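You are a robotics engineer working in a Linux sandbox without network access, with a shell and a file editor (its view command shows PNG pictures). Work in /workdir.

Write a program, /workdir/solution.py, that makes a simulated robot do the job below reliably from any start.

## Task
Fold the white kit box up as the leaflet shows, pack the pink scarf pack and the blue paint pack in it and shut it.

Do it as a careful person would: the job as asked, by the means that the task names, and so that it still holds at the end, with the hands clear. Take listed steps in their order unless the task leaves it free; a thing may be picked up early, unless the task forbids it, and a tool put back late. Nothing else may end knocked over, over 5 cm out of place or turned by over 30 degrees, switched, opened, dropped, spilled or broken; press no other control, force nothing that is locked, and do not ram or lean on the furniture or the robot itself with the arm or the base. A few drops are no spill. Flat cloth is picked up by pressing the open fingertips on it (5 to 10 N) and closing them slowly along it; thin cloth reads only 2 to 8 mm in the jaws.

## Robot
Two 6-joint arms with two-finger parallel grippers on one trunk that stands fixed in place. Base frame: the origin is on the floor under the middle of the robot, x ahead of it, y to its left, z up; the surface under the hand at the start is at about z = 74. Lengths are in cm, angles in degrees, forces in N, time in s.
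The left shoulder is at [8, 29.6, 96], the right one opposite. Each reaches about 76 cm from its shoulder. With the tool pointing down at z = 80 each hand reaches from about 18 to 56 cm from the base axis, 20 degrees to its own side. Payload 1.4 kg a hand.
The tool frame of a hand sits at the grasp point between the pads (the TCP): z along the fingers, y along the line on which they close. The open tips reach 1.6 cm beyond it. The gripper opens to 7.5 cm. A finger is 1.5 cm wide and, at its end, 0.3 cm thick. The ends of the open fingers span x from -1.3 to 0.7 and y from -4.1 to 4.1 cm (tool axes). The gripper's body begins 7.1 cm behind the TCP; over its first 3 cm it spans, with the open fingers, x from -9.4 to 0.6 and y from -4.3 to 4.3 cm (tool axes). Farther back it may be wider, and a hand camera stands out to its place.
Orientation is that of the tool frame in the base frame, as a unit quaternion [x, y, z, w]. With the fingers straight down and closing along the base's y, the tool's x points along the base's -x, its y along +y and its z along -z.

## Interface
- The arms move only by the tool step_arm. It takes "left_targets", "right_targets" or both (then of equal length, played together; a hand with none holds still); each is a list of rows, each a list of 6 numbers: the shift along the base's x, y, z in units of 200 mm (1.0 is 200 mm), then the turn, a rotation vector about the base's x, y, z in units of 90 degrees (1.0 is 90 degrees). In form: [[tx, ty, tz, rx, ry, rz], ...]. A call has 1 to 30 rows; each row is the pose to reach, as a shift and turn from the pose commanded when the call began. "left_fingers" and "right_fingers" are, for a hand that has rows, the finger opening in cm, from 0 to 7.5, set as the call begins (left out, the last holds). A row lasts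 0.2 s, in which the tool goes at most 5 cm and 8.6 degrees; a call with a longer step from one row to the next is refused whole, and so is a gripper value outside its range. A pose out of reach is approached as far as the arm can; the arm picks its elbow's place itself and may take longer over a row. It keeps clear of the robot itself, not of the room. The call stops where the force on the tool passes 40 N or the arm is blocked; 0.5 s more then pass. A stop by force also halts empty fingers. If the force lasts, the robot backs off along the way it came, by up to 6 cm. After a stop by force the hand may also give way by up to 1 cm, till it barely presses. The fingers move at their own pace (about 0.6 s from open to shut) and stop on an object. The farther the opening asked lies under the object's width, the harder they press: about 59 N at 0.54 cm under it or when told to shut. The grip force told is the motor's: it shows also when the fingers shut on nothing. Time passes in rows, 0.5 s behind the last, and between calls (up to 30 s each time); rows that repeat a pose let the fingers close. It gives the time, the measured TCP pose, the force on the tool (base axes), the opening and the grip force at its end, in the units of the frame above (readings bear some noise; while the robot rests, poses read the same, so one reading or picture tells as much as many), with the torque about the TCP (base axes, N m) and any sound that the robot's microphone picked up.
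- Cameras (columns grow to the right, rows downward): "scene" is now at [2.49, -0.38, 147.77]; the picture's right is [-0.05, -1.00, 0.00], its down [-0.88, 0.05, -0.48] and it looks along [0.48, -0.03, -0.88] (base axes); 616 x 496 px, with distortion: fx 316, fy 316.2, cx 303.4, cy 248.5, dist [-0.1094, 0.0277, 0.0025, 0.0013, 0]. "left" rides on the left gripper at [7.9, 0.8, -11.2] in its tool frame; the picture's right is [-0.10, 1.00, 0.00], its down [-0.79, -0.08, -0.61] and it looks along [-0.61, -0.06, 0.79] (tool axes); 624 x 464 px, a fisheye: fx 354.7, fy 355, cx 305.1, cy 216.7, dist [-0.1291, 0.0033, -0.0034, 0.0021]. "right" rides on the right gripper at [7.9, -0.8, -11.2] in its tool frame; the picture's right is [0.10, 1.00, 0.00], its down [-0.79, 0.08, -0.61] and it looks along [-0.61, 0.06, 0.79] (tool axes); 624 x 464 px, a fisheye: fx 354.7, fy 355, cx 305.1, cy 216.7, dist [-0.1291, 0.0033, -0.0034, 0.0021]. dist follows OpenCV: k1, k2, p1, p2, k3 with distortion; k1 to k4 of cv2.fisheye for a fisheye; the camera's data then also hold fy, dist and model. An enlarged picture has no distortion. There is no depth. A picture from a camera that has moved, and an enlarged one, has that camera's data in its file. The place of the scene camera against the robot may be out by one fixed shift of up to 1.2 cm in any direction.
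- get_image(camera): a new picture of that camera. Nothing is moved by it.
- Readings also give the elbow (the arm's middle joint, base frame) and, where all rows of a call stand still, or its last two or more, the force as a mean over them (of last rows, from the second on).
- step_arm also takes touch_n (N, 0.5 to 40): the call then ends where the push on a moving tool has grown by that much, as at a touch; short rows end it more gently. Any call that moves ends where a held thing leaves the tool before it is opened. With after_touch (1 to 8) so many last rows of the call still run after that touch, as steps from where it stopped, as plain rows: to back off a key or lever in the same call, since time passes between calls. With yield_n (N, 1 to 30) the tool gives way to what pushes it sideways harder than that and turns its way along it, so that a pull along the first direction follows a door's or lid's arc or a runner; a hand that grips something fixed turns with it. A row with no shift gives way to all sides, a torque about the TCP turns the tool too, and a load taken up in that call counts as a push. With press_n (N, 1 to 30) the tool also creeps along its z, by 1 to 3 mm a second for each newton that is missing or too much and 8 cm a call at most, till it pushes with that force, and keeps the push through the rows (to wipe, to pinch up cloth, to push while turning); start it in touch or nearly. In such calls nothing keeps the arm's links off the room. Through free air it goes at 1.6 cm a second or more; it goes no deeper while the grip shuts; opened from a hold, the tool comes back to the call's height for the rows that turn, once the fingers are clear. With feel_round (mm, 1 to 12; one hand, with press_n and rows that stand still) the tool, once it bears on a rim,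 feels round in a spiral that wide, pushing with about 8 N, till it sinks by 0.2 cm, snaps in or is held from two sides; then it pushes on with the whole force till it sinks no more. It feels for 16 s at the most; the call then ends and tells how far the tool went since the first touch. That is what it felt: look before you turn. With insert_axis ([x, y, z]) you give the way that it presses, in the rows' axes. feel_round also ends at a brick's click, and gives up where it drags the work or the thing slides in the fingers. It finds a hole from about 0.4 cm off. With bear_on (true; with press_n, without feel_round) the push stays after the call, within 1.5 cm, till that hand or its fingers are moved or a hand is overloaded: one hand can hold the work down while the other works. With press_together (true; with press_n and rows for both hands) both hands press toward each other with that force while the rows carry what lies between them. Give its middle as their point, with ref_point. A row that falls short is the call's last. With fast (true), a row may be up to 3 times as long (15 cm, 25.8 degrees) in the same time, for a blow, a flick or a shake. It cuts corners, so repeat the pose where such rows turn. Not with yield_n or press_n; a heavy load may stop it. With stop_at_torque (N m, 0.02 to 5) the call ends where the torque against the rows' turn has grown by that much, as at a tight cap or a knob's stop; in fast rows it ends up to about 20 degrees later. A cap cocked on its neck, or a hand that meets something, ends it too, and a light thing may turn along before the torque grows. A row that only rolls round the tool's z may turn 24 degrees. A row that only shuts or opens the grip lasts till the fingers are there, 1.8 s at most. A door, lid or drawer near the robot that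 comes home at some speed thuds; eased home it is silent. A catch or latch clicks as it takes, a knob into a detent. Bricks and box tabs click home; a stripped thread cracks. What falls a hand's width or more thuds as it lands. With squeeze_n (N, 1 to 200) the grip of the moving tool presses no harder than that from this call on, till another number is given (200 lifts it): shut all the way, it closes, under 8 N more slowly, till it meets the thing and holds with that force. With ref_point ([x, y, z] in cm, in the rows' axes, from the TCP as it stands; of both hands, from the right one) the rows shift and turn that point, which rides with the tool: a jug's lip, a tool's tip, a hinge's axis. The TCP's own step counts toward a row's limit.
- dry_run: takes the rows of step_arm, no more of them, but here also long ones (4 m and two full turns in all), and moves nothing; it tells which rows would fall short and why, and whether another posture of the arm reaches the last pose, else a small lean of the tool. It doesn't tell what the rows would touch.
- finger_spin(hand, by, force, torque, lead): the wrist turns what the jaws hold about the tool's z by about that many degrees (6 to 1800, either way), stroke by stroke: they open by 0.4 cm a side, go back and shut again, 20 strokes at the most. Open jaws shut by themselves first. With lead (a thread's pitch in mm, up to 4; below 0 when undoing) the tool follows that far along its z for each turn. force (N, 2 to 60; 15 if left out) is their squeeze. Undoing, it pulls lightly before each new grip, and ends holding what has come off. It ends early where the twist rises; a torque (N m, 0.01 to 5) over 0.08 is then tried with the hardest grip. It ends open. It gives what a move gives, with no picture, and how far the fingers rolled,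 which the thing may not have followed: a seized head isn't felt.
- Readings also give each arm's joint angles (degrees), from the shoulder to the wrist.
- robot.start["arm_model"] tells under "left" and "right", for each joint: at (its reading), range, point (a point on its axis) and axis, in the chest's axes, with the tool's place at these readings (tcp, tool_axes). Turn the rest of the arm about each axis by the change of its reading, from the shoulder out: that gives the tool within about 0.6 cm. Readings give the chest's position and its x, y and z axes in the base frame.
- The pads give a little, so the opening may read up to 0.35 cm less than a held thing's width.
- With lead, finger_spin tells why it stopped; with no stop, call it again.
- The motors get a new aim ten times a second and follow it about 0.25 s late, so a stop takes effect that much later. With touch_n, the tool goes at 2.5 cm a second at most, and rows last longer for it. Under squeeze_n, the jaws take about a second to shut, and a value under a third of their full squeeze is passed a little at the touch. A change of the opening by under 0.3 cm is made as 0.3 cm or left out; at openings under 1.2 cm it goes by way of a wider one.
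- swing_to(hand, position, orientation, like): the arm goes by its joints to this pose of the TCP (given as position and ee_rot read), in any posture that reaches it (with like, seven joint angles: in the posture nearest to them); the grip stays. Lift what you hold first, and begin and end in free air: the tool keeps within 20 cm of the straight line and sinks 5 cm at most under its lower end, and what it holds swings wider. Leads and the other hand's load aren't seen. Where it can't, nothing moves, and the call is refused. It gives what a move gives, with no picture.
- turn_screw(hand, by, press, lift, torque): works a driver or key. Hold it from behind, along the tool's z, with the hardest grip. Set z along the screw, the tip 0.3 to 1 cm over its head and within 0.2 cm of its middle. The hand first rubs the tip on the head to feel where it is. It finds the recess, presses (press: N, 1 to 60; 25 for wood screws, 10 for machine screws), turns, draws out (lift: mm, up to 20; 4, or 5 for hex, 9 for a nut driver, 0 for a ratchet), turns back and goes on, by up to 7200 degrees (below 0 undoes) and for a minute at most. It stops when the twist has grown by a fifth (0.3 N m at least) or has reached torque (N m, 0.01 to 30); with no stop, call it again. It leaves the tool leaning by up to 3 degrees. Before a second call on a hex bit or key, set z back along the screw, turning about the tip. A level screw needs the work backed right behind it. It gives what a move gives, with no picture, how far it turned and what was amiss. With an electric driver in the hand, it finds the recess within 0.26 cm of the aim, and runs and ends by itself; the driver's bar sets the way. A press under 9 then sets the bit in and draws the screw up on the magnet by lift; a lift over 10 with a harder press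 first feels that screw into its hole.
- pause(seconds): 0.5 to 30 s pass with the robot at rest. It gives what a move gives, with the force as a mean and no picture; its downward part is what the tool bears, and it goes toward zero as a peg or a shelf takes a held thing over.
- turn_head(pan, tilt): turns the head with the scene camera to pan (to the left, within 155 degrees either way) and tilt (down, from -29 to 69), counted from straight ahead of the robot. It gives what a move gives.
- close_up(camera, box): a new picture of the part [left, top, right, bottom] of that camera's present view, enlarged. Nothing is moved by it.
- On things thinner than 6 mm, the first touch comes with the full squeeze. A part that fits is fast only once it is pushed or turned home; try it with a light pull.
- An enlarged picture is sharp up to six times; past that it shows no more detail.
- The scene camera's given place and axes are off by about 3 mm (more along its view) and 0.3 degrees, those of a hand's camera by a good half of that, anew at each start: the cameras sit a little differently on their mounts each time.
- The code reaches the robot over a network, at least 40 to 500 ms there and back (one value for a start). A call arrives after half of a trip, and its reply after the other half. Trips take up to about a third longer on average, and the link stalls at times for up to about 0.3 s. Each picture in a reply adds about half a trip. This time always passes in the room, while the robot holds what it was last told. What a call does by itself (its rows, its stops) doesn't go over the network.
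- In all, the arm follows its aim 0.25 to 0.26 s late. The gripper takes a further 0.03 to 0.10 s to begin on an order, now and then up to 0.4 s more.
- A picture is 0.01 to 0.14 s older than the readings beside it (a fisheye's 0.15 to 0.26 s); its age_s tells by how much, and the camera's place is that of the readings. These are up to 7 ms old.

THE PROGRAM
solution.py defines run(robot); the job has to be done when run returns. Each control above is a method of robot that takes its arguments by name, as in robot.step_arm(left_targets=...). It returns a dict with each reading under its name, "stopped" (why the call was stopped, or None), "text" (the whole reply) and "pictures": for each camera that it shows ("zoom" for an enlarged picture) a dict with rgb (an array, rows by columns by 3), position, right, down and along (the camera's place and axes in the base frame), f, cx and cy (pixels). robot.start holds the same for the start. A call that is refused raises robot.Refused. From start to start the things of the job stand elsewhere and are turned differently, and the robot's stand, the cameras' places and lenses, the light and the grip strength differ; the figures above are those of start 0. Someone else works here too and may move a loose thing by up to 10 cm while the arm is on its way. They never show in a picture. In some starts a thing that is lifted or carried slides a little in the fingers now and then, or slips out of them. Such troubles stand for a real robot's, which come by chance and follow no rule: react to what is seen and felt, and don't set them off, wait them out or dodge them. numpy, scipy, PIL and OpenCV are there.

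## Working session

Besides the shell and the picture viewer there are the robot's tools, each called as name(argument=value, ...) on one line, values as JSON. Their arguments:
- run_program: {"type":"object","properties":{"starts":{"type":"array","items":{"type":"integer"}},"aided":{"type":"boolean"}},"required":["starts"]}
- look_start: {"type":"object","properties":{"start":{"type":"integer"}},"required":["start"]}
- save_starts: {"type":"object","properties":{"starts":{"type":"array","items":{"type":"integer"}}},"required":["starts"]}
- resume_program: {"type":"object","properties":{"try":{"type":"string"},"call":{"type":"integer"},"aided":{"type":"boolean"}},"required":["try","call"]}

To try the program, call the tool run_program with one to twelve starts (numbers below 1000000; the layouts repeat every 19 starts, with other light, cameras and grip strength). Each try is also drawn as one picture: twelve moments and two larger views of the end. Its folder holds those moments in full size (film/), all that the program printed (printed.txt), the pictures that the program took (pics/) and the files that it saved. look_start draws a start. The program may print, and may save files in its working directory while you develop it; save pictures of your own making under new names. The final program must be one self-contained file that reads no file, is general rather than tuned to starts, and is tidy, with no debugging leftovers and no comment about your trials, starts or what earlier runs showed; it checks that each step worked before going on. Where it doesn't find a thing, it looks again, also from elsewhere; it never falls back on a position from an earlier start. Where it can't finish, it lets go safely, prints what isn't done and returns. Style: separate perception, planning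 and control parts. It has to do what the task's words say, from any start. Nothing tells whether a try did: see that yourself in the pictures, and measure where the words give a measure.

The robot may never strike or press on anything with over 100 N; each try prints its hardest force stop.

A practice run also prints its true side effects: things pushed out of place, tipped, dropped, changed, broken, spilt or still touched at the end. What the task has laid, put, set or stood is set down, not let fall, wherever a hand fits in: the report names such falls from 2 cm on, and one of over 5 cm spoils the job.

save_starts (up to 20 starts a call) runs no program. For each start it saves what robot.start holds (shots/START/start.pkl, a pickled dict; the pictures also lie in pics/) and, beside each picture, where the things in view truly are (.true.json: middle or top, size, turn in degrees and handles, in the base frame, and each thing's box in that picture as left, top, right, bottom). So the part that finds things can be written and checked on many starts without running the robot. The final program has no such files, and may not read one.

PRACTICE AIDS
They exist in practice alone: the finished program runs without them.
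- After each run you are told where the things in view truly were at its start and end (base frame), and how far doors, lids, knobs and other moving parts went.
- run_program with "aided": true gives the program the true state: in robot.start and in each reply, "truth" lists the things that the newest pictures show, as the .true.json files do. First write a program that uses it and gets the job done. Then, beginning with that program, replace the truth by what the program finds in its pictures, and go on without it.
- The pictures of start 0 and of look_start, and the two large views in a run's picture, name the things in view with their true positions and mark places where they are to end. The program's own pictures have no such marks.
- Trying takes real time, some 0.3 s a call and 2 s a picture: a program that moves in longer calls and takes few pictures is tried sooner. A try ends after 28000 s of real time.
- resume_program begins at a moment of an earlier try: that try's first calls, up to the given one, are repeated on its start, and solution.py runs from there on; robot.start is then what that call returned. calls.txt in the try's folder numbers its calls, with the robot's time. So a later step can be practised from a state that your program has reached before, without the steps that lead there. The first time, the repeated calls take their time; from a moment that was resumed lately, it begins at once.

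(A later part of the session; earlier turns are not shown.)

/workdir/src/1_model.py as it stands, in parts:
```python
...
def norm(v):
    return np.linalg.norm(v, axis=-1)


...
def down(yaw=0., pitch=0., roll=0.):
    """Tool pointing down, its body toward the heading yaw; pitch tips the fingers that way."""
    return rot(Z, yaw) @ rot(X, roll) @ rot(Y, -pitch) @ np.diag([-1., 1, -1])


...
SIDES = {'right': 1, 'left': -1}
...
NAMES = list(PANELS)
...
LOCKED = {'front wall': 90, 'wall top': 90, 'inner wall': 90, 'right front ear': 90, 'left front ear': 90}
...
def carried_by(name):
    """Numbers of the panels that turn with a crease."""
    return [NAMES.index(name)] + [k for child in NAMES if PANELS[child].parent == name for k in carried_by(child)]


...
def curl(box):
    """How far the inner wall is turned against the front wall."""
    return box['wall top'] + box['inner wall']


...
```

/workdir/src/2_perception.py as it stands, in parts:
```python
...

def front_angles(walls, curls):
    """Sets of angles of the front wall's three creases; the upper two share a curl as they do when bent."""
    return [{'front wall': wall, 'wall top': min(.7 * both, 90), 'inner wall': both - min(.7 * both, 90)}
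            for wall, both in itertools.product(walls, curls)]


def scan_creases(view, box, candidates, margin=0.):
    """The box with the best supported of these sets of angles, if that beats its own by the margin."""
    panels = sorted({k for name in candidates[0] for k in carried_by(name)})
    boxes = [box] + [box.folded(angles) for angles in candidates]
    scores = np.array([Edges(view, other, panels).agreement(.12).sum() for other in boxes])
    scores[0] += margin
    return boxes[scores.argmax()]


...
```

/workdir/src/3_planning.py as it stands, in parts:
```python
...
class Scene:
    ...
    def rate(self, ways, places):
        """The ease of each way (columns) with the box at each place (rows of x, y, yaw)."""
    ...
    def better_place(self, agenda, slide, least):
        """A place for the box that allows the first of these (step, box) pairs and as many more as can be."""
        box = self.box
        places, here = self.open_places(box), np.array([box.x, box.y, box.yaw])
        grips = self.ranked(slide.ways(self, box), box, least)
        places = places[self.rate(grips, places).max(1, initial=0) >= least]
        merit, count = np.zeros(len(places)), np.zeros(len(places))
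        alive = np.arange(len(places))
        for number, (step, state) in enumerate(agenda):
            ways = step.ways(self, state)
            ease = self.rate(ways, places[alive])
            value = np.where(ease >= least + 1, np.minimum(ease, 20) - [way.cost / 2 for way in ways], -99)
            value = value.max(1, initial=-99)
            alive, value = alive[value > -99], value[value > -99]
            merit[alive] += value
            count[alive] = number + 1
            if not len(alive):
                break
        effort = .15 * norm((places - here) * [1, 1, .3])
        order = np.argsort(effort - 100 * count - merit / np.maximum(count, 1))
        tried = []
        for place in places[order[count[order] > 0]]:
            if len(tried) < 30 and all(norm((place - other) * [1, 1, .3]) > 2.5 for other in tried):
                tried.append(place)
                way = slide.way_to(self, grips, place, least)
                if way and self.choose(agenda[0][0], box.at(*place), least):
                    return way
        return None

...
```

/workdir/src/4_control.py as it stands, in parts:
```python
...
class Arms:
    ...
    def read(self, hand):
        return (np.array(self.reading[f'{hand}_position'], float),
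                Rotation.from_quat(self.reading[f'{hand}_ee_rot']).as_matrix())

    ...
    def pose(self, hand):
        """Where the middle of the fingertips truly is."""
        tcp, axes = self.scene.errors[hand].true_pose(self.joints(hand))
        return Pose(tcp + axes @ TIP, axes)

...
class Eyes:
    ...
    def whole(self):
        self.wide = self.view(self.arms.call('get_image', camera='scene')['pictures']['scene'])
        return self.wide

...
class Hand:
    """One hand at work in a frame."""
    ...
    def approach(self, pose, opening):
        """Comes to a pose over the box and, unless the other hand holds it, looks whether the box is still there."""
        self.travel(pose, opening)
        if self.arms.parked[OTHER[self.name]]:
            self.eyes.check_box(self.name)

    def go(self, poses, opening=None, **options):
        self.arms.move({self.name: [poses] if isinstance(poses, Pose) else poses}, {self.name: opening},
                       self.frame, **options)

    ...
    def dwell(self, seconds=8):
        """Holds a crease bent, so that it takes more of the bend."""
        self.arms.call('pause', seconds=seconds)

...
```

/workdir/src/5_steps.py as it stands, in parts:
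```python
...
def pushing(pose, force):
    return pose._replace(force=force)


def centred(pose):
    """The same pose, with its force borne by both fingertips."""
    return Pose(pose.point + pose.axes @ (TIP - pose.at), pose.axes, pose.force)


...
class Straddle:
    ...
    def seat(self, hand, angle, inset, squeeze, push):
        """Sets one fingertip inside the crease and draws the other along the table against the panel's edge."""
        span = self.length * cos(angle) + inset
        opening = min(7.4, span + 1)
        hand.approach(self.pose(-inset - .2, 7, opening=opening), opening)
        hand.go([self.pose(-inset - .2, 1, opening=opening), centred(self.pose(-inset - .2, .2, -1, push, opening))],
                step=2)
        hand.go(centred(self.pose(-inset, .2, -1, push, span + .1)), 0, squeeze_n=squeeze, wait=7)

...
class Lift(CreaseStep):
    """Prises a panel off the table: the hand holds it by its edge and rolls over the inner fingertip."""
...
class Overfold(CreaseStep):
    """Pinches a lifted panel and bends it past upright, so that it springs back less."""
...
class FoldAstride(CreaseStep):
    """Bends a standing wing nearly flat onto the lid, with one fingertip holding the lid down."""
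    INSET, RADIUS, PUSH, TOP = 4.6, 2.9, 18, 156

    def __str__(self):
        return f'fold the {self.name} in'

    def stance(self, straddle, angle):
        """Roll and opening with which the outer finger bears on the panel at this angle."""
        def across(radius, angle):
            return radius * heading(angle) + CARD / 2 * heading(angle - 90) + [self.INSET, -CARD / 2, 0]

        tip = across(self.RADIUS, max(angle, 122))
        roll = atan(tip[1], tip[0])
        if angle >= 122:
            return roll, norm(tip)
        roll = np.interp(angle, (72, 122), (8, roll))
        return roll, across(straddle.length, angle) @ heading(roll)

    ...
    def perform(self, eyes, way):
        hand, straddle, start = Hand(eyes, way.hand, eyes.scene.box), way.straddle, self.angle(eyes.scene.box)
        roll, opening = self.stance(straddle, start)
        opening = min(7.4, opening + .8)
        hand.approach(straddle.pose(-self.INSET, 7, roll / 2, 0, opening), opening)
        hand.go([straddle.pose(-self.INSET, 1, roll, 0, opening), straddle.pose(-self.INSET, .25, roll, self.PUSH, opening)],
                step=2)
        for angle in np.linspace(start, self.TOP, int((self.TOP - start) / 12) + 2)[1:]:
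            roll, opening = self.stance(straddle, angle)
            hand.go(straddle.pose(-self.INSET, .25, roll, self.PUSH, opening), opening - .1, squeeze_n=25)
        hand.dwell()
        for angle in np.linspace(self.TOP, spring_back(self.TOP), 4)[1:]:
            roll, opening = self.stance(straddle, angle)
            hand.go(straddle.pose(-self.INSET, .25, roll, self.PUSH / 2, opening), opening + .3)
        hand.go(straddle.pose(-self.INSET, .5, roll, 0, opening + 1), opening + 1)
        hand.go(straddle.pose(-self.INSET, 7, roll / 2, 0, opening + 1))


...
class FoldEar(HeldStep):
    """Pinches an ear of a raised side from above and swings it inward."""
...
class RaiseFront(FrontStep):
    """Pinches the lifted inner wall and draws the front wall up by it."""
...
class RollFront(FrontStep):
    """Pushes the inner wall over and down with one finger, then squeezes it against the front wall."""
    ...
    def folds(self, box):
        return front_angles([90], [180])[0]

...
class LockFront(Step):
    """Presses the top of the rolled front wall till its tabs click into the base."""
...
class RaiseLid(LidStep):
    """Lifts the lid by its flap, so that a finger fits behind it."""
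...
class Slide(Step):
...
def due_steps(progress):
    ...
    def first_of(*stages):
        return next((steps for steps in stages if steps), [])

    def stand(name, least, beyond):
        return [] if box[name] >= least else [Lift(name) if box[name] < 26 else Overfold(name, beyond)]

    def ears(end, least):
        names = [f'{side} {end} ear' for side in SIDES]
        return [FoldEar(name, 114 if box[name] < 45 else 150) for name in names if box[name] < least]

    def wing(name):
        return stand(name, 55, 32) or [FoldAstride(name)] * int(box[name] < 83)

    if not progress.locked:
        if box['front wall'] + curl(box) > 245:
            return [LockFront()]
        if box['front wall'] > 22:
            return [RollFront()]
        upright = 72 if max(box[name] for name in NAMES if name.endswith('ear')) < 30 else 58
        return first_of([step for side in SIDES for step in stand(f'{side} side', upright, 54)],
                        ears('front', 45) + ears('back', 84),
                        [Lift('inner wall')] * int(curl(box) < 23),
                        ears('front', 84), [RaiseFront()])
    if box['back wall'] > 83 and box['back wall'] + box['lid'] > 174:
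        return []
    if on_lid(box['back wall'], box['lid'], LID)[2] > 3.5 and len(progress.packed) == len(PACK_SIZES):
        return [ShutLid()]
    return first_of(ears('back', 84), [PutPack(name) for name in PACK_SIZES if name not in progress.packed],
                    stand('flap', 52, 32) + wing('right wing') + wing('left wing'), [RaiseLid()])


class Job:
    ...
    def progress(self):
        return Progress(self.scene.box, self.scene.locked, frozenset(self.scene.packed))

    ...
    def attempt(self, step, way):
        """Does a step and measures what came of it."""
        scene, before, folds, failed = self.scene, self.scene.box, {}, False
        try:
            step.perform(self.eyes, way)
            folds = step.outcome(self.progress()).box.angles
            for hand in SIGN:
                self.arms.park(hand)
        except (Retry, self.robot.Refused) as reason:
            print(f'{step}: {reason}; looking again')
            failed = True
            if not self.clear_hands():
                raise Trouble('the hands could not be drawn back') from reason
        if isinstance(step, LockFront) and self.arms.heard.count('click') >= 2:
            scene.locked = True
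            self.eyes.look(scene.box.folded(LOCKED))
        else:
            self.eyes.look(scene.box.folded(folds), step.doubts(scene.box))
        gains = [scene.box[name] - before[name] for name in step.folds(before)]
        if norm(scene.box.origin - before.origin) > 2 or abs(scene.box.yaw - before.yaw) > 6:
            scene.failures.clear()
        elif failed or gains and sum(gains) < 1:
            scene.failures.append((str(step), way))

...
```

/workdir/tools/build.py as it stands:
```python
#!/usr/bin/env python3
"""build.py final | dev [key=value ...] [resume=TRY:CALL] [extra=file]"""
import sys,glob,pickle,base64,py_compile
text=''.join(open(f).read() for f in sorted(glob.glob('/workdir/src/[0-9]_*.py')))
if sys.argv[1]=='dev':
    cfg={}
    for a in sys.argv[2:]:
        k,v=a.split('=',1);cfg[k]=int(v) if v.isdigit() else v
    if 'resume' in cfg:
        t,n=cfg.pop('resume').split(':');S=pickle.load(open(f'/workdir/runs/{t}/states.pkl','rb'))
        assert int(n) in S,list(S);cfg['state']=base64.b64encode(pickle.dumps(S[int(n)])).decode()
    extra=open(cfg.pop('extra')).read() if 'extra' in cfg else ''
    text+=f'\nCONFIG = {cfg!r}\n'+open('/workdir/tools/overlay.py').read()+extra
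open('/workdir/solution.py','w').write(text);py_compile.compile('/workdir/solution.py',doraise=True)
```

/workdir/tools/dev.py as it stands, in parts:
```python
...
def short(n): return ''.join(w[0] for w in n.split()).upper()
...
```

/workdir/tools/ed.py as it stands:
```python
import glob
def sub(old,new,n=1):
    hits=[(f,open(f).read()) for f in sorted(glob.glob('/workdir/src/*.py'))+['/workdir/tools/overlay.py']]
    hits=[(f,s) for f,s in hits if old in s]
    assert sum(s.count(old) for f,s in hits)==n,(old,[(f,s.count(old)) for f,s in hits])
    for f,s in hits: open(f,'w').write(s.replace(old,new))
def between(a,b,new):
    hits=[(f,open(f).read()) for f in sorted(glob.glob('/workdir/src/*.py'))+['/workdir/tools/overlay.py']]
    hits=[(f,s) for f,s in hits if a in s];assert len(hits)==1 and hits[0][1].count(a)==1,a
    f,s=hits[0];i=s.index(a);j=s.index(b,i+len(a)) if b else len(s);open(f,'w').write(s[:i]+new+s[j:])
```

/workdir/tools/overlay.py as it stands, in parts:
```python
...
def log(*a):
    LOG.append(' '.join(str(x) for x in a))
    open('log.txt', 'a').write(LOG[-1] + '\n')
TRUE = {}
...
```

View /tmp/m.png

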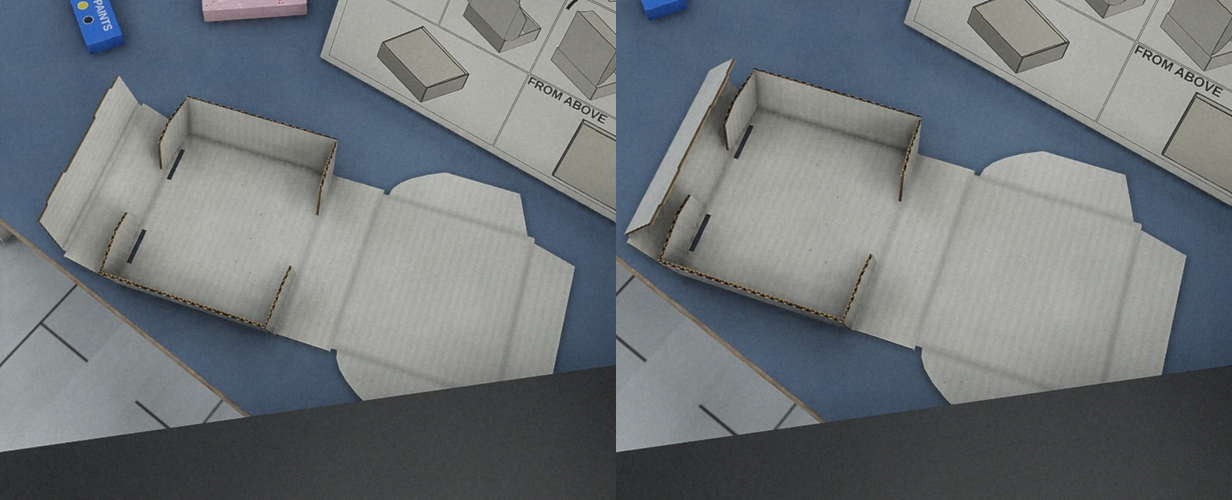

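```bash
cd /workdir; cat > /tmp/e.py <<'E'
exec(open('/workdir/tools/ed.py').read())
between("def front_angles(walls, curls):","def scan_creases",'''def front_angles(walls, curls, shares=(.3, .7)):
    """Sets of angles of the front wall's three creases; the upper one takes such a share of the curl."""
    tops = [(both, np.clip(share * both, both - 105, 90)) for both, share in itertools.product(curls, shares)]
    return [{'front wall': wall, 'wall top': top, 'inner wall': both - top} for wall in walls for both, top in tops]


''')
sub('''        return front_angles([90], [180])[0]''','''        return LOCKED''')
sub('''        hand.go([self.pose(-inset - .2, 1, opening=opening), centred(self.pose(-inset - .2, .2, -1, push, opening))],
                step=2)
''','''        hand.go(self.pose(-inset - .2, .8, opening=opening), step=2.5)
        hand.go(centred(self.pose(-inset - .2, .2, -1, push, opening)), step=1.2)
''')
sub('''        hand.go([straddle.pose(-self.INSET, 1, roll, 0, opening), straddle.pose(-self.INSET, .25, roll, self.PUSH, opening)],
                step=2)
''','''        hand.go(straddle.pose(-self.INSET, .8, roll, 0, opening), step=2)
        hand.go(straddle.pose(-self.INSET, .25, roll, self.PUSH, opening), step=1.2)
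''')
sub('''"""Bends a standing wing nearly flat onto the lid, with one fingertip holding the lid down."""''','''"""Bends a standing panel nearly flat onto its neighbour, which one fingertip holds down."""''')
sub("        places = places[self.rate(grips, places).max(1, initial=0) >= least]\n","        places = places[norm((places - here) * [1, 1, .3]) > 3]\n        places = places[self.rate(grips, places).max(1, initial=0) >= least]\n")
sub("if norm(scene.box.origin - before.origin) > 2 or abs(scene.box.yaw - before.yaw) > 6:","if norm(scene.box.origin - before.origin) + .3 * abs(scene.box.yaw - before.yaw) > 2:")
between("    def stand(name, least, beyond):","    if box['back wall'] > 83",'''    def stand(name, least, beyond):
        return [] if box[name] >= least else [Lift(name) if box[name] < 26 else Overfold(name, beyond)]

    def square(name, least, beyond):
        return stand(name, least, beyond) or [FoldAstride(name)] * int(box[name] < 84)

    def side(name):
        free = max(box[NAMES[k]] for k in carried_by(name)[1:]) < 30
        return square(name, 68, 48) if free else stand(name, 58, 48)

    def ears(end, least):
        names = [f'{side} {end} ear' for side in SIDES]
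        return [FoldEar(name, 114 if box[name] < 45 else 150) for name in names if box[name] < least]

    if not progress.locked:
        if box['front wall'] + curl(box) > 245:
            return [LockFront()]
        if box['front wall'] > 22:
            return [RollFront()]
        return first_of(side('right side') + side('left side'), ears('front', 45) + ears('back', 84),
                        [Lift('inner wall')] * int(curl(box) < 23), ears('front', 84), [RaiseFront()])
''')
sub("stand('flap', 52, 32) + wing('right wing') + wing('left wing'), [RaiseLid()])","stand('flap', 52, 32) + square('right wing', 55, 32) + square('left wing', 55, 32), [RaiseLid()])")
sub("        roll = np.interp(angle, (72, 122), (8, roll))\n","        roll = np.interp(angle, (68, 122), (4, roll))\n")
E
python3 /tmp/e.py; python3 tools/build.py dev tail=200 stop=pack; grep -v '^      ' runs/063_start13/log.txt | cut -c1-150 | tail -22
```

```text
[501] 796s > fold the left front ear in left e30 c16 flip=-1 pitch=30 lead=20 | hold (-26 -6) e25 c3
[517] 823s    =: at (32.7 -10.1 69.3) err (-0.2 0.6 -0.7) LFE=62/62
[517] 824s > fold the left back ear in right e28 c4 flip=-1 pitch=0 lead=0 | hold (16 -6) e30 c2
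[533] 846s    =: at (32.7 -10.1 69.5) err (-0.3 0.6 -0.5) LBE=62/63
[533] 846s > fold the left back ear in right e23 c4 flip=-1 pitch=0 lead=0 | hold (16 -6) e30 c2
[549] 868s    =: at (32.7 -10.1 69.5) err (-0.3 0.6 -0.5) LBE=84/84
[549] 868s > fold the left back ear in right e23 c4 flip=-1 pitch=0 lead=0 | hold (16 -6) e30 c2
[565] 889s    =: at (32.7 -10.1 69.4) err (-0.2 0.5 -0.6) LBE=87/86
[565] 889s > lift the inner wall right e24 c2 flip=1 pitch=0 at=(13.9 1.8) 
[575] 900s    =: at (32.8 -10.1 69.3) err (-0.2 0.5 0.3) WT=3/2
[575] 900s > lift the inner wall right e23 c2 flip=1 pitch=0 at=(13.9 1.8) 
[585] 910s    =: at (32.8 -10.0 69.1) err (-0.3 0.5 0.1)
[585] 910s > lift the inner wall right e23 c2 flip=1 pitch=0 at=(13.9 1.8) 
[595] 921s    =: at (32.9 -9.9 69.0) err (-0.2 0.6 0.0) WT=8/12 IW=3/-0
[595] 921s > lift the inner wall right e23 c2 flip=1 pitch=0 at=(13.9 1.8) 
[605] 931s    =: at (32.4 -11.3 68.9) err (-0.3 0.5 -0.1) FW=1/-4 WT=11/22 IW=5/1
[605] 931s > fold the right back ear in left e13 c9 flip=1 pitch=-15 lead=20 | hold (-26 -6) e25 c3
   PRINT fold the right back ear in: a pose is out of reach; looking again
[621] 948s    =: at (32.6 -11.0 69.5) err (-0.2 0.6 -0.5) WT=21/22 IW=-0/1 RS=74/74
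[621] 949s > slide the box right e25 c0 to=(36.0 -14.0 57.5) grip=(0.0 -9.0 2.9) w=3.5 
[631] 958s    =: at (36.0 -14.1 58.3) err (-0.2 0.5 0.3)
   PRINT Stopped: could not fold the right side up. Not done: fold the right side up, lift the inner wall, fold the right front ear in, fold the left 
```

run_program(starts=[16,13], aided=true)

```text
start 16: the program ran to its end; ended at 476 s after 280 calls; force stops 0; side effects: none; picture: runs/066_start16/film.png
truly, at the start (base frame, cm): white kit box middle [40.0, -0.3, 74.1], turned 141.0 degrees; pink scarf pack middle [65.1, -1.8, 75.0], turned 87.0 degrees; white kit box inside top [39.9, -0.4, 74.3], turned 141.0 degrees; blue paint pack middle [65.9, 16.3, 74.9], turned -165.0 degrees; white kit box back wall middle [33.3, -8.7, 74.1], turned to -0.0 degrees (shut 90.0, open 0.0); white kit box right front ear middle [38.0, 15.1, 74.1], turned to -0.0 degrees (shut 90.0, open 0.0); white kit box lid middle [26.9, -16.6, 74.1], turned to 0.0 degrees (shut 90.0, open 0.0); white kit box right back ear middle [24.6, -1.6, 74.1], turned to 0.0 degrees (shut 90.0, open 0.0); white kit box right side middle [31.2, 6.7, 74.1], turned to 0.0 degrees (shut 90.0, open 0.0); white kit box left back ear middle [42.0, -15.7, 74.1], turned to 0.0 degrees (shut 90.0, open 0.0); white kit box right lid wing middle [18.7, -10.5, 74.1], turned to 0.0 degrees (shut 90.0, open 0.0); white kit box left lid wing middle [34.6, -23.3, 74.1], turned to 0.0 degrees (shut 90.0, open 0.0); white kit box front wall middle [46.7, 8.0, 74.1], turned to -0.0 degrees (shut 90.0, open 0.0); white kit box wall top middle [48.5, 10.3, 74.1], turned to -0.0 degrees (shut 90.0, open 0.0); white kit box inner wall middle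 [50.3, 12.5, 74.1], turned to -0.0 degrees (shut 90.0, open 0.0); white kit box lid flap middle [20.8, -24.2, 74.1], turned to 0.0 degrees (shut 90.0, open 0.0)
truly, at the end (base frame, cm): white kit box middle [42.0, -1.5, 74.1], turned 139.0 degrees; pink scarf pack middle [65.1, -1.8, 75.0], turned 87.0 degrees; white kit box inside top [41.9, -1.6, 74.3], turned 139.0 degrees; blue paint pack middle [65.9, 16.3, 74.9], turned -165.0 degrees; kit box leaflet middle [49.0, -30.0, 87.3], turned -132.0 degrees; white kit box lid flap middle [22.0, -24.7, 74.2], turned to 0.0 degrees (shut 90.0, open 0.0); white kit box left lid wing middle [35.9, -24.2, 74.2], turned to 0.1 degrees (shut 90.0, open 0.0); white kit box lid middle [28.4, -17.3, 74.1], turned to -0.0 degrees (shut 90.0, open 0.0); white kit box left back ear middle [43.6, -16.9, 74.2], turned to 0.3 degrees (shut 90.0, open 0.0); white kit box right front ear middle [42.3, 12.5, 76.7], turned to 0.1 degrees (shut 90.0, open 0.0); white kit box right lid wing middle [20.5, -10.9, 74.2], turned to 0.1 degrees (shut 90.0, open 0.0); white kit box back wall middle [35.0, -9.6, 74.1], turned to 0.0 degrees (shut 90.0, open 0.0); white kit box right back ear middle [28.3, -3.7, 76.7], turned to 0.0 degrees (shut 90.0, open 0.0); white kit box right side middle [35.2, 4.4, 76.7], turned to 82.4 degrees (shut 90.0, open 0.0); white kit box left side middle [50.5, -8.8, 74.2], turned to 0.7 degrees (shut 90.0, open 0.0); white kit box inner wall middle [52.8, 11.0, 74.2], turned to -0.0 degrees (shut 90.0, open 0.0)
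truly, parts that move: white kit box back wall turns from 90 (shut) to 0 (open) degrees: -0 at the start, -0.8 to 0.2 on the way, 0 at the end; white kit box right front ear turns from 90 (shut) to 0 (open) degrees: -0 at the start, -9.1 to 0.3 on the way, 0.1 at the end; white kit box lid turns from 90 (shut) to 0 (open) degrees: 0 at the start, -0.3 to 0.1 on the way, -0 at the end; white kit box right back ear turns from 90 (shut) to 0 (open) degrees: 0 at the start, -9.1 to 0.3 on the way, 0 at the end; white kit box right side turns from 90 (shut) to 0 (open) degrees: 0 at the start, 0 to 139 on the way, 82.4 at the end; white kit box left back ear turns from 90 (shut) to 0 (open) degrees: 0 at the start, 0 to 0.3 on the way, 0.3 at the end; white kit box right lid wing turns from 90 (shut) to 0 (open) degrees: 0 at the start, 0 to 0.1 on the way, 0.1 at the end; white kit box left lid wing turns from 90 (shut) to 0 (open) degrees: 0 at the start, 0 to 0.1 on the way, 0.1 at the end
   PRINT Stopped: could not fold the right side in. Not done: fold the right side in, lift the left side, fold the left side up, fold the left side in, fold the right front ear in, fold the left front

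start 13: the program ran to its end; ended at 486 s after 291 calls; force stops 0; side effects: none; picture: runs/066_start13/film.png
truly, at the start (base frame, cm): white kit box middle [43.2, -8.0, 74.1], turned 135.0 degrees; pink scarf pack middle [57.3, 15.2, 75.0], turned 109.0 degrees; white kit box inside top [43.1, -8.1, 74.3], turned 135.0 degrees; blue paint pack middle [69.4, 18.1, 74.9], turned 127.0 degrees; white kit box back wall middle [35.6, -15.6, 74.1], turned to -0.0 degrees (shut 90.0, open 0.0); white kit box right back ear middle [27.7, -7.7, 74.1], turned to 0.0 degrees (shut 90.0, open 0.0); white kit box lid middle [28.5, -22.9, 74.1], turned to 0.0 degrees (shut 90.0, open 0.0); white kit box right lid wing middle [21.0, -16.0, 74.1], turned to 0.0 degrees (shut 90.0, open 0.0); white kit box right side middle [35.2, -0.1, 74.1], turned to 0.0 degrees (shut 90.0, open 0.0); white kit box right front ear middle [42.8, 7.5, 74.1], turned to -0.0 degrees (shut 90.0, open 0.0); white kit box left back ear middle [43.7, -23.5, 74.1], turned to 0.0 degrees (shut 90.0, open 0.0); white kit box left lid wing middle [35.5, -30.3, 74.1], turned to 0.0 degrees (shut 90.0, open 0.0); white kit box lid flap middle [21.6, -29.8, 74.1], turned to 0.0 degrees (shut 90.0, open 0.0); white kit box left side middle [51.2, -15.9, 74.1], turned to 0.0 degrees (shut 90.0, open 0.0); white kit box front wall middle [50.7, -0.4, 74.1], turned to -0.0 degrees (shut 90.0, open 0.0); white kit box wall top middle [52.8, 1.7, 74.1], turned to -0.0 degrees (shut 90.0, open 0.0)
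truly, at the end (base frame, cm): white kit box middle [44.8, -10.3, 74.1], turned 133.0 degrees; pink scarf pack middle [57.3, 15.2, 75.0], turned 109.0 degrees; white kit box inside top [44.7, -10.4, 74.3], turned 133.0 degrees; blue paint pack middle [69.4, 18.1, 74.9], turned 127.0 degrees; white kit box lid flap middle [22.5, -31.3, 74.1], turned to 0.0 degrees (shut 90.0, open 0.0); white kit box left lid wing middle [36.3, -32.3, 74.2], turned to 1.1 degrees (shut 90.0, open 0.0); white kit box lid middle [29.6, -24.6, 74.1], turned to 0.0 degrees (shut 90.0, open 0.0); white kit box left back ear middle [44.7, -25.8, 74.2], turned to 0.7 degrees (shut 90.0, open 0.0); white kit box right lid wing middle [22.4, -17.5, 74.2], turned to 0.2 degrees (shut 90.0, open 0.0); white kit box back wall middle [37.0, -17.7, 74.1], turned to -0.0 degrees (shut 90.0, open 0.0); white kit box right back ear middle [30.8, -11.1, 76.7], turned to -0.2 degrees (shut 90.0, open 0.0); kit box leaflet middle [61.4, -26.8, 87.3], turned -135.0 degrees; white kit box left side middle [52.5, -18.5, 74.2], turned to 1.2 degrees (shut 90.0, open 0.0); white kit box right side middle [38.6, -3.7, 76.7], turned to 82.0 degrees (shut 90.0, open 0.0); white kit box right front ear middle [46.4, 3.6, 76.7], turned to -0.2 degrees (shut 90.0, open 0.0)
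truly, parts that move: white kit box back wall turns from 90 (shut) to 0 (open) degrees: -0 at the start, -0 to 1.7 on the way, -0 at the end; white kit box right back ear turns from 90 (shut) to 0 (open) degrees: 0 at the start, -7.7 to 0.1 on the way, -0.2 at the end; white kit box lid turns from 90 (shut) to 0 (open) degrees: 0 at the start, -0.2 to 4.9 on the way, 0 at the end; white kit box right lid wing turns from 90 (shut) to 0 (open) degrees: 0 at the start, 0 to 0.2 on the way, 0.2 at the end; white kit box right side turns from 90 (shut) to 0 (open) degrees: 0 at the start, 0 to 138.3 on the way, 82 at the end; white kit box right front ear turns from 90 (shut) to 0 (open) degrees: -0 at the start, -7.7 to -0 on the way, -0.2 at the end; white kit box left back ear turns from 90 (shut) to 0 (open) degrees: 0 at the start, 0 to 1 on the way, 0.7 at the end; white kit box left lid wing turns from 90 (shut) to 0 (open) degrees: 0 at the start, 0 to 1.4 on the way, 1.1 at the end
   PRINT Stopped: could not fold the right side in. Not done: fold the right side in, lift the left side, fold the left side up, fold the left side in, fold the right front ear in, fold the left front
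```

```bash
cd /workdir; grep -v '^      ' runs/066_start16/log.txt | cut -c1-130 | sed -n 7,26p; awk '/> fold the right side in/{c++} c==1' runs/066_start16/log.txt | cut -c1-130 | head -24;  grep -v '^      ' runs/066_start13/log.txt | cut -c1-130 | sed -n 7,24p
```

```text
[72] 97s > lift the right side right e13 c0 flip=1 pitch=0 at=(0.0 8.7) 
[83] 110s    =: at (39.9 -0.4 51.2) err (0.1 -0.2 0.2) BW=-3/0 L=3/-0 RS=6/9
[83] 110s > lift the right side right e14 c0 flip=1 pitch=0 at=(0.0 8.7) 
[95] 123s    =: at (40.9 -1.2 50.5) err (0.1 -0.2 -0.5) RS=27/29
[95] 123s > fold the right side up right e19 c3 flip=1 pitch=5 at=(0.0 8.7) 
[109] 144s    =: at (41.4 -1.1 50.2) err (0.1 -0.1 0.2) RS=81/80 RW=-3/0
[109] 145s > fold the right side in right e25 c3 flip=1 pitch=5 at=(0.0 8.7) 
[128] 165s    =: at (41.4 -1.2 50.2) err (0.1 -0.2 0.2)
[128] 165s > fold the right side in right e25 c3 flip=1 pitch=5 at=(0.0 8.7) 
[147] 187s    =: at (41.5 -1.3 49.9) err (0.0 -0.2 -0.1)
[147] 187s > fold the right side in right e21 c3 flip=1 pitch=0 at=(-3.0 8.7) 
[166] 207s    =: at (41.8 -1.6 49.8) err (0.1 -0.3 -0.2)
[166] 207s > fold the right side in right e24 c9 flip=1 pitch=5 at=(0.0 8.7) 
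[185] 223s    =: at (41.8 -1.6 49.8) err (0.1 -0.2 -0.2)
[185] 223s > fold the right side in right e22 c9 flip=1 pitch=10 at=(3.0 8.7) 
[204] 242s    =: at (41.9 -1.6 49.6) err (0.1 -0.2 -0.4)
[204] 242s > fold the right side in right e20 c9 flip=1 pitch=0 at=(-3.0 8.7) 
[223] 262s    =: at (41.9 -1.6 49.6) err (0.1 -0.2 -0.4)
[223] 262s > fold the right side in right e30 c12 flip=1 pitch=15 at=(-3.0 8.7) 
[242] 281s    =: at (41.9 -1.6 49.5) err (0.1 -0.2 -0.5)
[109] 145s > fold the right side in right e25 c3 flip=1 pitch=5 at=(0.0 8.7) 
      [110] r (-0.1 4.1 7.2)(-0.1 11.3 7.9) F (-1 -1 2) box (0.1 0.1 0.2) -0 
      [112] r (0.1 4.1 1.2)(0.1 11.1 2.6) F (-0 -0 1) box (0.1 0.1 0.2) -0 
      [113] r (-0.5 4.2 -0.1)(-0.5 11.2 1.3) F (1 1 17) box (0.1 0.1 0.1) -0 
      [114] r (-0.5 4.1 -0.2)(-0.5 9.8 1.6) F (-1 1 16) box (0.2 0.2 0.1) -0 RS=88
      [115] r (-0.5 4.1 -0.2)(-0.5 8.8 1.9) F (1 0 17) box (0.2 0.2 0.1) -0 RS=101
      [116] r (-0.5 4.1 -0.2)(-0.5 8.0 2.1) F (-3 2 16) box (0.1 0.3 0.1) -0 RS=111
      [117] r (-0.5 4.1 -0.2)(-0.5 7.1 2.0) F (-2 2 16) box (0.1 0.3 0.1) -0 RS=122
      [118] r (-0.5 4.1 -0.2)(-0.5 6.8 1.7) F (-1 1 16) box (0.1 0.3 0.1) -0 RS=128
      [119] r (-0.5 4.3 -0.1)(-0.4 6.5 1.4) F (6 -2 16) box (0.1 0.3 0.1) -0 RBE=-5 RFE=-5 RS=137
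      [120] r (-0.5 4.9 -0.1)(-0.5 6.8 1.1) F (6 -2 14) box (0.1 0.3 0.1) -0 RBE=-8 RFE=-8
      [122] r (-0.5 4.9 -0.0)(-0.5 7.6 2.1) F (-8 5 9) box (0.2 0.2 0.1) -0 RBE=0 RFE=0 RS=119
      [123] r (-0.5 4.8 0.0)(-0.4 8.9 2.8) F (4 -2 6) box (0.2 0.2 0.1) -0 RS=101
      [124] r (-0.5 4.9 0.0)(-0.4 10.5 2.3) F (8 -0 6) box (0.2 0.2 0.1) -0 RS=82
      [125] r (-0.6 4.5 0.2)(-0.5 10.9 2.6) F (1 -1 -1) box (0.1 0.1 0.1) -0 
      [126] r (-0.2 4.0 6.8)(-0.2 10.8 8.0) F (-4 0 -2) box (0.1 0.1 0.1) -0 
      [127] r (-39.4 -15.7 22.4)(-34.1 -11.4 22.4) F (2 -4 3) box (0.1 0.1 0.1) -0 
[128] 165s    =: at (41.4 -1.2 50.2) err (0.1 -0.2 0.2)
[71] 96s > lift the right side right e26 c3 flip=1 pitch=5 at=(0.0 8.7) 
[82] 107s    =: at (42.7 -7.3 45.4) err (-0.3 0.5 -0.6) RS=1/3
[82] 107s > lift the right side right e26 c3 flip=1 pitch=5 at=(0.0 8.7) 
[93] 118s    =: at (42.6 -7.1 45.5) err (-0.3 0.5 -0.5) BW=-3/0 L=3/-0 RS=15/17 RW=-3/0
[93] 118s > lift the right side right e26 c3 flip=1 pitch=5 at=(0.0 8.7) 
[104] 129s    =: at (43.6 -8.4 43.8) err (-0.3 0.5 -0.2) RS=31/32
[104] 129s > fold the right side up right e20 c3 flip=1 pitch=5 at=(0.0 8.7) 
[117] 150s    =: at (43.8 -8.9 42.9) err (-0.4 0.6 -0.1) RS=71/70 LS=4/4 LW=3/1
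[117] 150s > fold the right side in right e28 c3 flip=1 pitch=5 at=(0.0 8.7) 
[137] 171s    =: at (43.9 -9.1 42.7) err (-0.4 0.5 -0.3) RS=81/81
[137] 171s > fold the right side in right e28 c3 flip=1 pitch=5 at=(0.0 8.7) 
[156] 191s    =: at (44.0 -9.2 42.5) err (-0.4 0.5 -0.5)
[156] 191s > fold the right side in right e24 c3 flip=1 pitch=0 at=(-3.0 8.7) 
[175] 210s    =: at (44.1 -9.4 42.5) err (-0.4 0.5 -0.5)
[175] 210s > fold the right side in right e20 c6 flip=1 pitch=5 at=(3.0 8.7) 
[194] 228s    =: at (44.2 -9.4 42.6) err (-0.3 0.5 -0.4)
[194] 228s > fold the right side in right e27 c9 flip=1 pitch=5 at=(0.0 8.7) 
[213] 249s    =: at (44.2 -9.4 42.6) err (-0.3 0.5 -0.4) LS=1/3
```

```bash
cd /workdir; for f in $(grep -l "deep" runs/*/printed.txt); do echo == $f; grep -B3 -A5 "deep" $f | cut -c1-150 | head -12;  grep -o "[LR]S=[0-9]*" $f | head -4 | tr '\n' ' '; done | head -70
```

```text
== runs/023_start16/printed.txt
[4] squeeze r (0.3 9.6 1.2) (0.3 12.9 1.2) F (1 -0 -3) g10 box (0.1 -0.3 0.1) 0 0 LS=14 RS=26
[5] raised r (-0.7 7.7 3.1) (-0.7 9.4 3.1) F (-0 0 0) g7 box (-1.0 -3.0 0.4) -1 2 LS=14 RS=40
[6] loose r (-0.7 7.8 3.1) (-0.7 9.1 3.1) F (-0 0 0) g9 box (-1.0 -3.1 0.2) -1 1 LS=14 RS=45
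[7] deeper r (-0.4 7.9 2.8) (-0.4 9.2 2.7) F (2 0 -4) g11 box (-0.9 -3.2 0.1) -2 0 LS=14 RS=43
[8] grip r (-0.3 7.7 3.2) (-0.3 8.7 3.2) F (2 1 -6) g30 box (-0.8 -3.2 0.1) -2 0 LS=14 RS=51
[9] over r (0.7 6.6 2.5) (0.7 6.7 2.8) F (0 2 -6) g32 box (0.7 1.1 0.1) -1 0 LS=14 RBE=-3 RFE=-3 RS=138
[11] held r (0.6 6.4 2.3) (0.6 6.6 2.5) F (0 2 -6) g32 box (0.6 1.1 0.1) -1 0 LS=14 RBE=-14 RFE=-14 RS=143
[12] back r (0.8 9.5 4.4) (0.8 9.7 4.4) F (3 -2 -13) g31 box (0.6 1.3 0.1) -1 0 LS=14 RBE=-1 RFE=-1 RS=94
[14] away r (-0.2 7.6 7.9) (-0.2 10.1 7.9) F (-0 -0 0) g0 box (0.5 0.9 0.2) -1 0 LS=14 RBE=-1 RFE=-1 RS=85
--
[17] squeeze r (-0.0 -13.2 0.6) (0.0 -9.4 0.6) F (0 -0 -1) g0 box (-0.0 0.5 0.1) 0 0 LS=14 RBE=-1 RFE=-1 RS=85
[18] raised r (-0.8 -8.6 3.4) (-0.8 -8.6 3.4) F (0 -0 0) g1 box (-0.5 2.0 0.2) 1 0 LS=17 RBE=-1 RFE=-1 RS=85
LS=14 RS=19 LS=14 RS=26 == runs/035_start16/printed.txt
[1]  l (6.3 1.8 8.8)(9.3 1.8 8.8) F (0 0 0) box (0.0 0.0 0.1) -0  FW=50 IW=32 LBE=81 LFE=89 LS=84 RBE=81 RFE=89 RS=84 WT=52
[4] up l (4.8 1.6 5.5)(10.7 1.6 5.6) F (-1 0 -4) box (0.0 0.0 0.1) -0  FW=80 IW=37 LFE=96 RFE=97 WT=65
[5] 180 l (4.8 1.6 5.3)(10.8 1.5 5.4) F (-1 -0 -5) box (0.0 0.0 0.1) -0  LS=85 RS=85
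[6] deep l (5.8 1.6 2.4)(11.8 1.5 2.4) F (3 0 -5) box (0.0 0.0 0.1) -0  FW=87 IW=70 LFE=90 LS=91 RFE=90 RS=91 WT=77
[7] shut l (6.0 1.6 2.1)(8.6 1.6 2.1) F (1 0 -3) box (0.1 -0.0 0.1) -0  FW=88 IW=65 LS=89 RS=89 WT=89
[8] 30 l (6.5 1.7 2.2)(8.2 1.7 2.2) F (1 0 -0) box (0.1 -0.0 0.2) -0  IW=80 WT=84
[9] 60 l (7.3 1.7 2.3)(8.2 1.7 2.3) F (-0 0 -1) box (0.1 -0.0 0.2) -0 1 FW=90 IW=108 WT=72
[10] down l (7.4 1.7 2.1)(8.2 1.7 2.1) F (0 0 -10) box (0.1 -0.0 0.1) -0  
[12] done l (6.5 1.8 9.1)(9.5 1.8 9.1) F (-1 -0 -0) box (0.1 -0.0 0.1) -0  IW=104 WT=75
LS=84 RS=84 LS=85 RS=85 
```

```bash
cd /workdir; cat > /tmp/x.py <<'E'

def perform(self, eyes, way):
        hand, straddle, start = Hand(eyes, way.hand, eyes.scene.box), way.straddle, self.angle(eyes.scene.box)
        self.RADIUS=3.3
        roll, opening = self.stance(straddle, start)
        opening = min(7.4, opening + .8)
        hand.approach(straddle.pose(-self.INSET, 7, roll / 2, 0, opening), opening)
        hand.go(straddle.pose(-self.INSET, .8, roll, 0, opening), step=2)
        hand.go(straddle.pose(-self.INSET, .25, roll, self.PUSH, opening), step=1.2)
        for angle in np.linspace(start, 135, int((135 - start) / 12) + 2)[1:]:
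            roll, opening = self.stance(straddle, angle)
            hand.go(straddle.pose(-self.INSET, .25, roll, self.PUSH, opening), opening - .1, squeeze_n=25)
        for angle,P,lat in ((142,20,3),(148,22,6),(154,24,8),(160,26,10)):
            roll, opening = self.stance(straddle, angle)
            hand.go(pushing(straddle.pose(-self.INSET, .25, roll, 0, opening),-P*Z-lat*straddle.out), opening - .1, squeeze_n=40,step=1,wait=2)
            eyes.whole();log('  ang',angle,opening,{short(n):v['now'] for n,v in TRUE.items() if abs(v.get('now',0))>2})
        hand.dwell()
        eyes.whole();log('  ang',{short(n):v['now'] for n,v in TRUE.items() if abs(v.get('now',0))>2})
        for angle in np.linspace(140, 90, 4):
            roll, opening = self.stance(straddle, angle)
            hand.go(straddle.pose(-self.INSET, .25, roll, self.PUSH / 2, opening), opening + .3)
        hand.go(straddle.pose(-self.INSET, .5, roll, 0, opening + 1), opening + 1)
        hand.go(straddle.pose(-self.INSET, 7, roll / 2, 0, opening + 1))
FoldAstride.perform=perform
E
python3 tools/build.py dev resume=066_start16:109 steps=1 extra=/tmp/x.py tail=10
```

```text
(no output)
```

resume_program(try="066_start16", call=109, aided=true)

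```text
start 16: the program ran to its end; ended at 232 s after 31 calls; force stops 0; side effects: none; picture: runs/067_start16/film.png
truly, at the start (base frame, cm): white kit box middle [40.0, -0.3, 74.1], turned 141.0 degrees; pink scarf pack middle [65.1, -1.8, 75.0], turned 87.0 degrees; white kit box inside top [39.9, -0.4, 74.3], turned 141.0 degrees; blue paint pack middle [65.9, 16.3, 74.9], turned -165.0 degrees; white kit box back wall middle [33.3, -8.7, 74.1], turned to -0.0 degrees (shut 90.0, open 0.0); white kit box right front ear middle [38.0, 15.1, 74.1], turned to -0.0 degrees (shut 90.0, open 0.0); white kit box lid middle [26.9, -16.6, 74.1], turned to 0.0 degrees (shut 90.0, open 0.0); white kit box right back ear middle [24.6, -1.6, 74.1], turned to 0.0 degrees (shut 90.0, open 0.0); white kit box right side middle [31.2, 6.7, 74.1], turned to 0.0 degrees (shut 90.0, open 0.0); white kit box left back ear middle [42.0, -15.7, 74.1], turned to 0.0 degrees (shut 90.0, open 0.0); white kit box right lid wing middle [18.7, -10.5, 74.1], turned to 0.0 degrees (shut 90.0, open 0.0); white kit box left lid wing middle [34.6, -23.3, 74.1], turned to 0.0 degrees (shut 90.0, open 0.0); white kit box front wall middle [46.7, 8.0, 74.1], turned to -0.0 degrees (shut 90.0, open 0.0); white kit box wall top middle [48.5, 10.3, 74.1], turned to -0.0 degrees (shut 90.0, open 0.0); white kit box inner wall middle [50.3, 12.5, 74.1], turned to -0.0 degrees (shut 90.0, open 0.0); white kit box lid flap middle [20.8, -24.2, 74.1], turned to 0.0 degrees (shut 90.0, open 0.0)
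truly, at the end (base frame, cm): white kit box middle [41.8, -1.6, 74.2], turned 140.0 degrees; pink scarf pack middle [65.1, -1.8, 75.0], turned 87.0 degrees; white kit box inside top [41.7, -1.7, 74.3], turned 140.0 degrees; blue paint pack middle [65.9, 16.3, 74.9], turned -165.0 degrees; kit box leaflet middle [49.0, -30.0, 87.3], turned -132.0 degrees; white kit box lid flap middle [22.1, -25.1, 74.2], turned to 0.0 degrees (shut 90.0, open 0.0); white kit box left lid wing middle [36.0, -24.4, 74.2], turned to 0.1 degrees (shut 90.0, open 0.0); white kit box lid middle [28.4, -17.6, 74.1], turned to 0.0 degrees (shut 90.0, open 0.0); white kit box left back ear middle [43.5, -17.0, 74.2], turned to 0.1 degrees (shut 90.0, open 0.0); white kit box right front ear middle [40.4, 12.7, 76.8], turned to -39.3 degrees (shut 90.0, open 0.0); white kit box right lid wing middle [20.4, -11.4, 74.2], turned to 0.0 degrees (shut 90.0, open 0.0); white kit box back wall middle [34.9, -9.8, 74.2], turned to -0.0 degrees (shut 90.0, open 0.0); white kit box right back ear middle [27.5, -2.7, 76.8], turned to -39.3 degrees (shut 90.0, open 0.0); white kit box right side middle [35.4, 3.8, 76.7], turned to 94.4 degrees (shut 90.0, open 0.0); white kit box left side middle [50.4, -8.8, 74.2], turned to 0.8 degrees (shut 90.0, open 0.0); white kit box inner wall middle [52.4, 11.0, 74.2], turned to -0.0 degrees (shut 90.0, open 0.0)
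truly, parts that move: white kit box back wall turns from 90 (shut) to 0 (open) degrees: -0 at the start, -0.8 to 0.2 on the way, -0 at the end; white kit box right front ear turns from 90 (shut) to 0 (open) degrees: -0 at the start, -71 to -0 on the way, -39.3 at the end; white kit box lid turns from 90 (shut) to 0 (open) degrees: 0 at the start, -0.3 to 0.1 on the way, 0 at the end; white kit box right back ear turns from 90 (shut) to 0 (open) degrees: 0 at the start, -71 to 0.1 on the way, -39.3 at the end; white kit box right side turns from 90 (shut) to 0 (open) degrees: 0 at the start, 0 to 158.6 on the way, 94.4 at the end; white kit box left back ear turns from 90 (shut) to 0 (open) degrees: 0 at the start, 0 to 0.1 on the way, 0.1 at the end; white kit box right lid wing turns from 90 (shut) to 0 (open) degrees: 0 at the start, 0 to 0 on the way, 0 at the end; white kit box left lid wing turns from 90 (shut) to 0 (open) degrees: 0 at the start, 0 to 0.1 on the way, 0.1 at the end
old the ri
```

```bash
cd /workdir; tail -n +5 runs/067_start16/log.txt | cut -c1-150
```

```text
[110] 77s > fold the right side in right e25 c3 flip=1 pitch=5 at=(0.0 8.7) 
      [111] r (-0.1 4.1 7.2)(-0.1 11.4 8.0) F (6 -0 1) box (0.1 0.1 0.2) -0 RS=80
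      [113] r (0.0 4.2 1.1)(0.0 11.3 2.7) F (5 0 -0) box (0.1 0.1 0.2) -0 
      [114] r (-0.5 4.2 -0.2)(-0.4 11.2 1.5) F (2 0 16) box (0.1 0.1 0.1) -0 
      [115] r (-0.5 4.2 -0.1)(-0.5 9.8 2.0) F (-1 0 16) box (0.2 0.2 0.1) -0 RS=88
      [116] r (-0.5 4.2 -0.2)(-0.4 9.0 2.5) F (-2 2 17) box (0.1 0.3 0.1) -0 RS=98
      [117] r (-0.4 4.1 -0.2)(-0.4 7.9 2.6) F (-1 1 17) box (0.1 0.3 0.1) -0 RS=112
      [118] r (-0.4 4.1 -0.2)(-0.4 7.0 2.3) F (-1 1 17) box (0.1 0.3 0.1) -0 RS=124
      [119] r (-0.4 4.2 -0.2)(-0.4 6.5 2.0) F (-7 5 19) box (0.1 0.3 0.1) -0 RS=132
      [120] r (-0.4 4.1 -0.3)(-0.4 6.2 1.6) F (-7 7 19) box (0.1 0.3 0.1) -0 RBE=-3 RFE=-3 RS=135
  ang 142 2.88664306140031 {'RFE': -3.3, 'RS': 135.4, 'RBE': -3.3}
      [122] r (-0.4 4.1 -0.3)(-0.4 5.8 1.3) F (-1 5 20) box (0.1 0.3 0.1) -0 RBE=-17 RFE=-17 RS=143
  ang 148 2.5456299924698027 {'RFE': -17.4, 'RS': 142.7, 'RBE': -17.3}
   [124] STOP stopped in row 4 (right hand): the held thing left the tool; the comma
      [124] r (-0.7 5.5 1.6)(-0.6 6.8 3.1) F (4 -4 4) box (-0.0 -0.1 0.1) -0 RBE=-7 RFE=-7 RS=122
      [125] r (-0.7 3.2 -0.4)(-0.7 4.9 0.9) F (-3 9 24) box (-0.0 -0.1 0.1) -0 RBE=-30 RFE=-29 RS=149
  ang 154 2.215456174948376 {'RFE': -30.1, 'RS': 149.0, 'RBE': -30.3}
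   [127] STOP stopped in row 2 (right hand): the held thing left the tool; the comma
      [127] r (-1.2 4.9 1.5)(-1.1 6.2 2.5) F (5 -1 1) box (-0.2 -0.3 0.1) -0 RBE=-17 RFE=-17 RS=128
      [128] r (-1.1 3.0 -0.4)(-1.1 4.6 0.6) F (1 7 30) box (-0.2 -0.5 0.1) -0 RBE=-41 RFE=-41 RS=153
  ang 160 1.9062982938462454 {'RFE': -41.5, 'RS': 152.8, 'RBE': -41.7}
  ang {'RFE': -71.0, 'RS': 158.6, 'RBE': -71.0}
      [132] r (-1.0 3.3 -0.1)(-0.9 5.7 2.0) F (4 -2 12) box (-0.1 -0.6 0.1) -0 RBE=-39 RFE=-39 RS=131
      [133] r (-0.9 3.4 -0.1)(-0.9 6.6 2.6) F (3 -2 12) box (-0.1 -0.6 0.1) -0 RS=120
      [134] r (-1.0 3.3 -0.1)(-0.9 8.1 2.6) F (5 -1 13) box (-0.1 -0.6 0.1) -0 RS=99
      [135] r (-1.0 3.4 -0.1)(-1.1 9.5 1.7) F (2 1 14) box (-0.1 -0.6 0.1) -0 RS=94
      [136] r (-0.9 3.4 0.1)(-1.0 10.1 2.1) F (-1 1 5) box (-0.1 -0.6 0.1) -0 
      [137] r (0.6 2.4 5.3)(0.2 9.4 5.9) F (-9 1 -1) box (-0.1 -0.6 0.2) -0 
      [138] r (-38.9 -17.6 20.9)(-33.7 -12.9 20.3) F (2 -3 2) box (-0.1 -0.6 0.2) -0 
[140] 106s    =: at (41.9 -1.8 49.9) err (0.1 -0.2 -0.1) RS=95/94 RFE=-1/-39 RBE=0/-39
   PRINT Stopped: dev stop. Not done: lift the left side, fold the left side up, fold the left side in, fold the right front ear in, fold the left fro
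```

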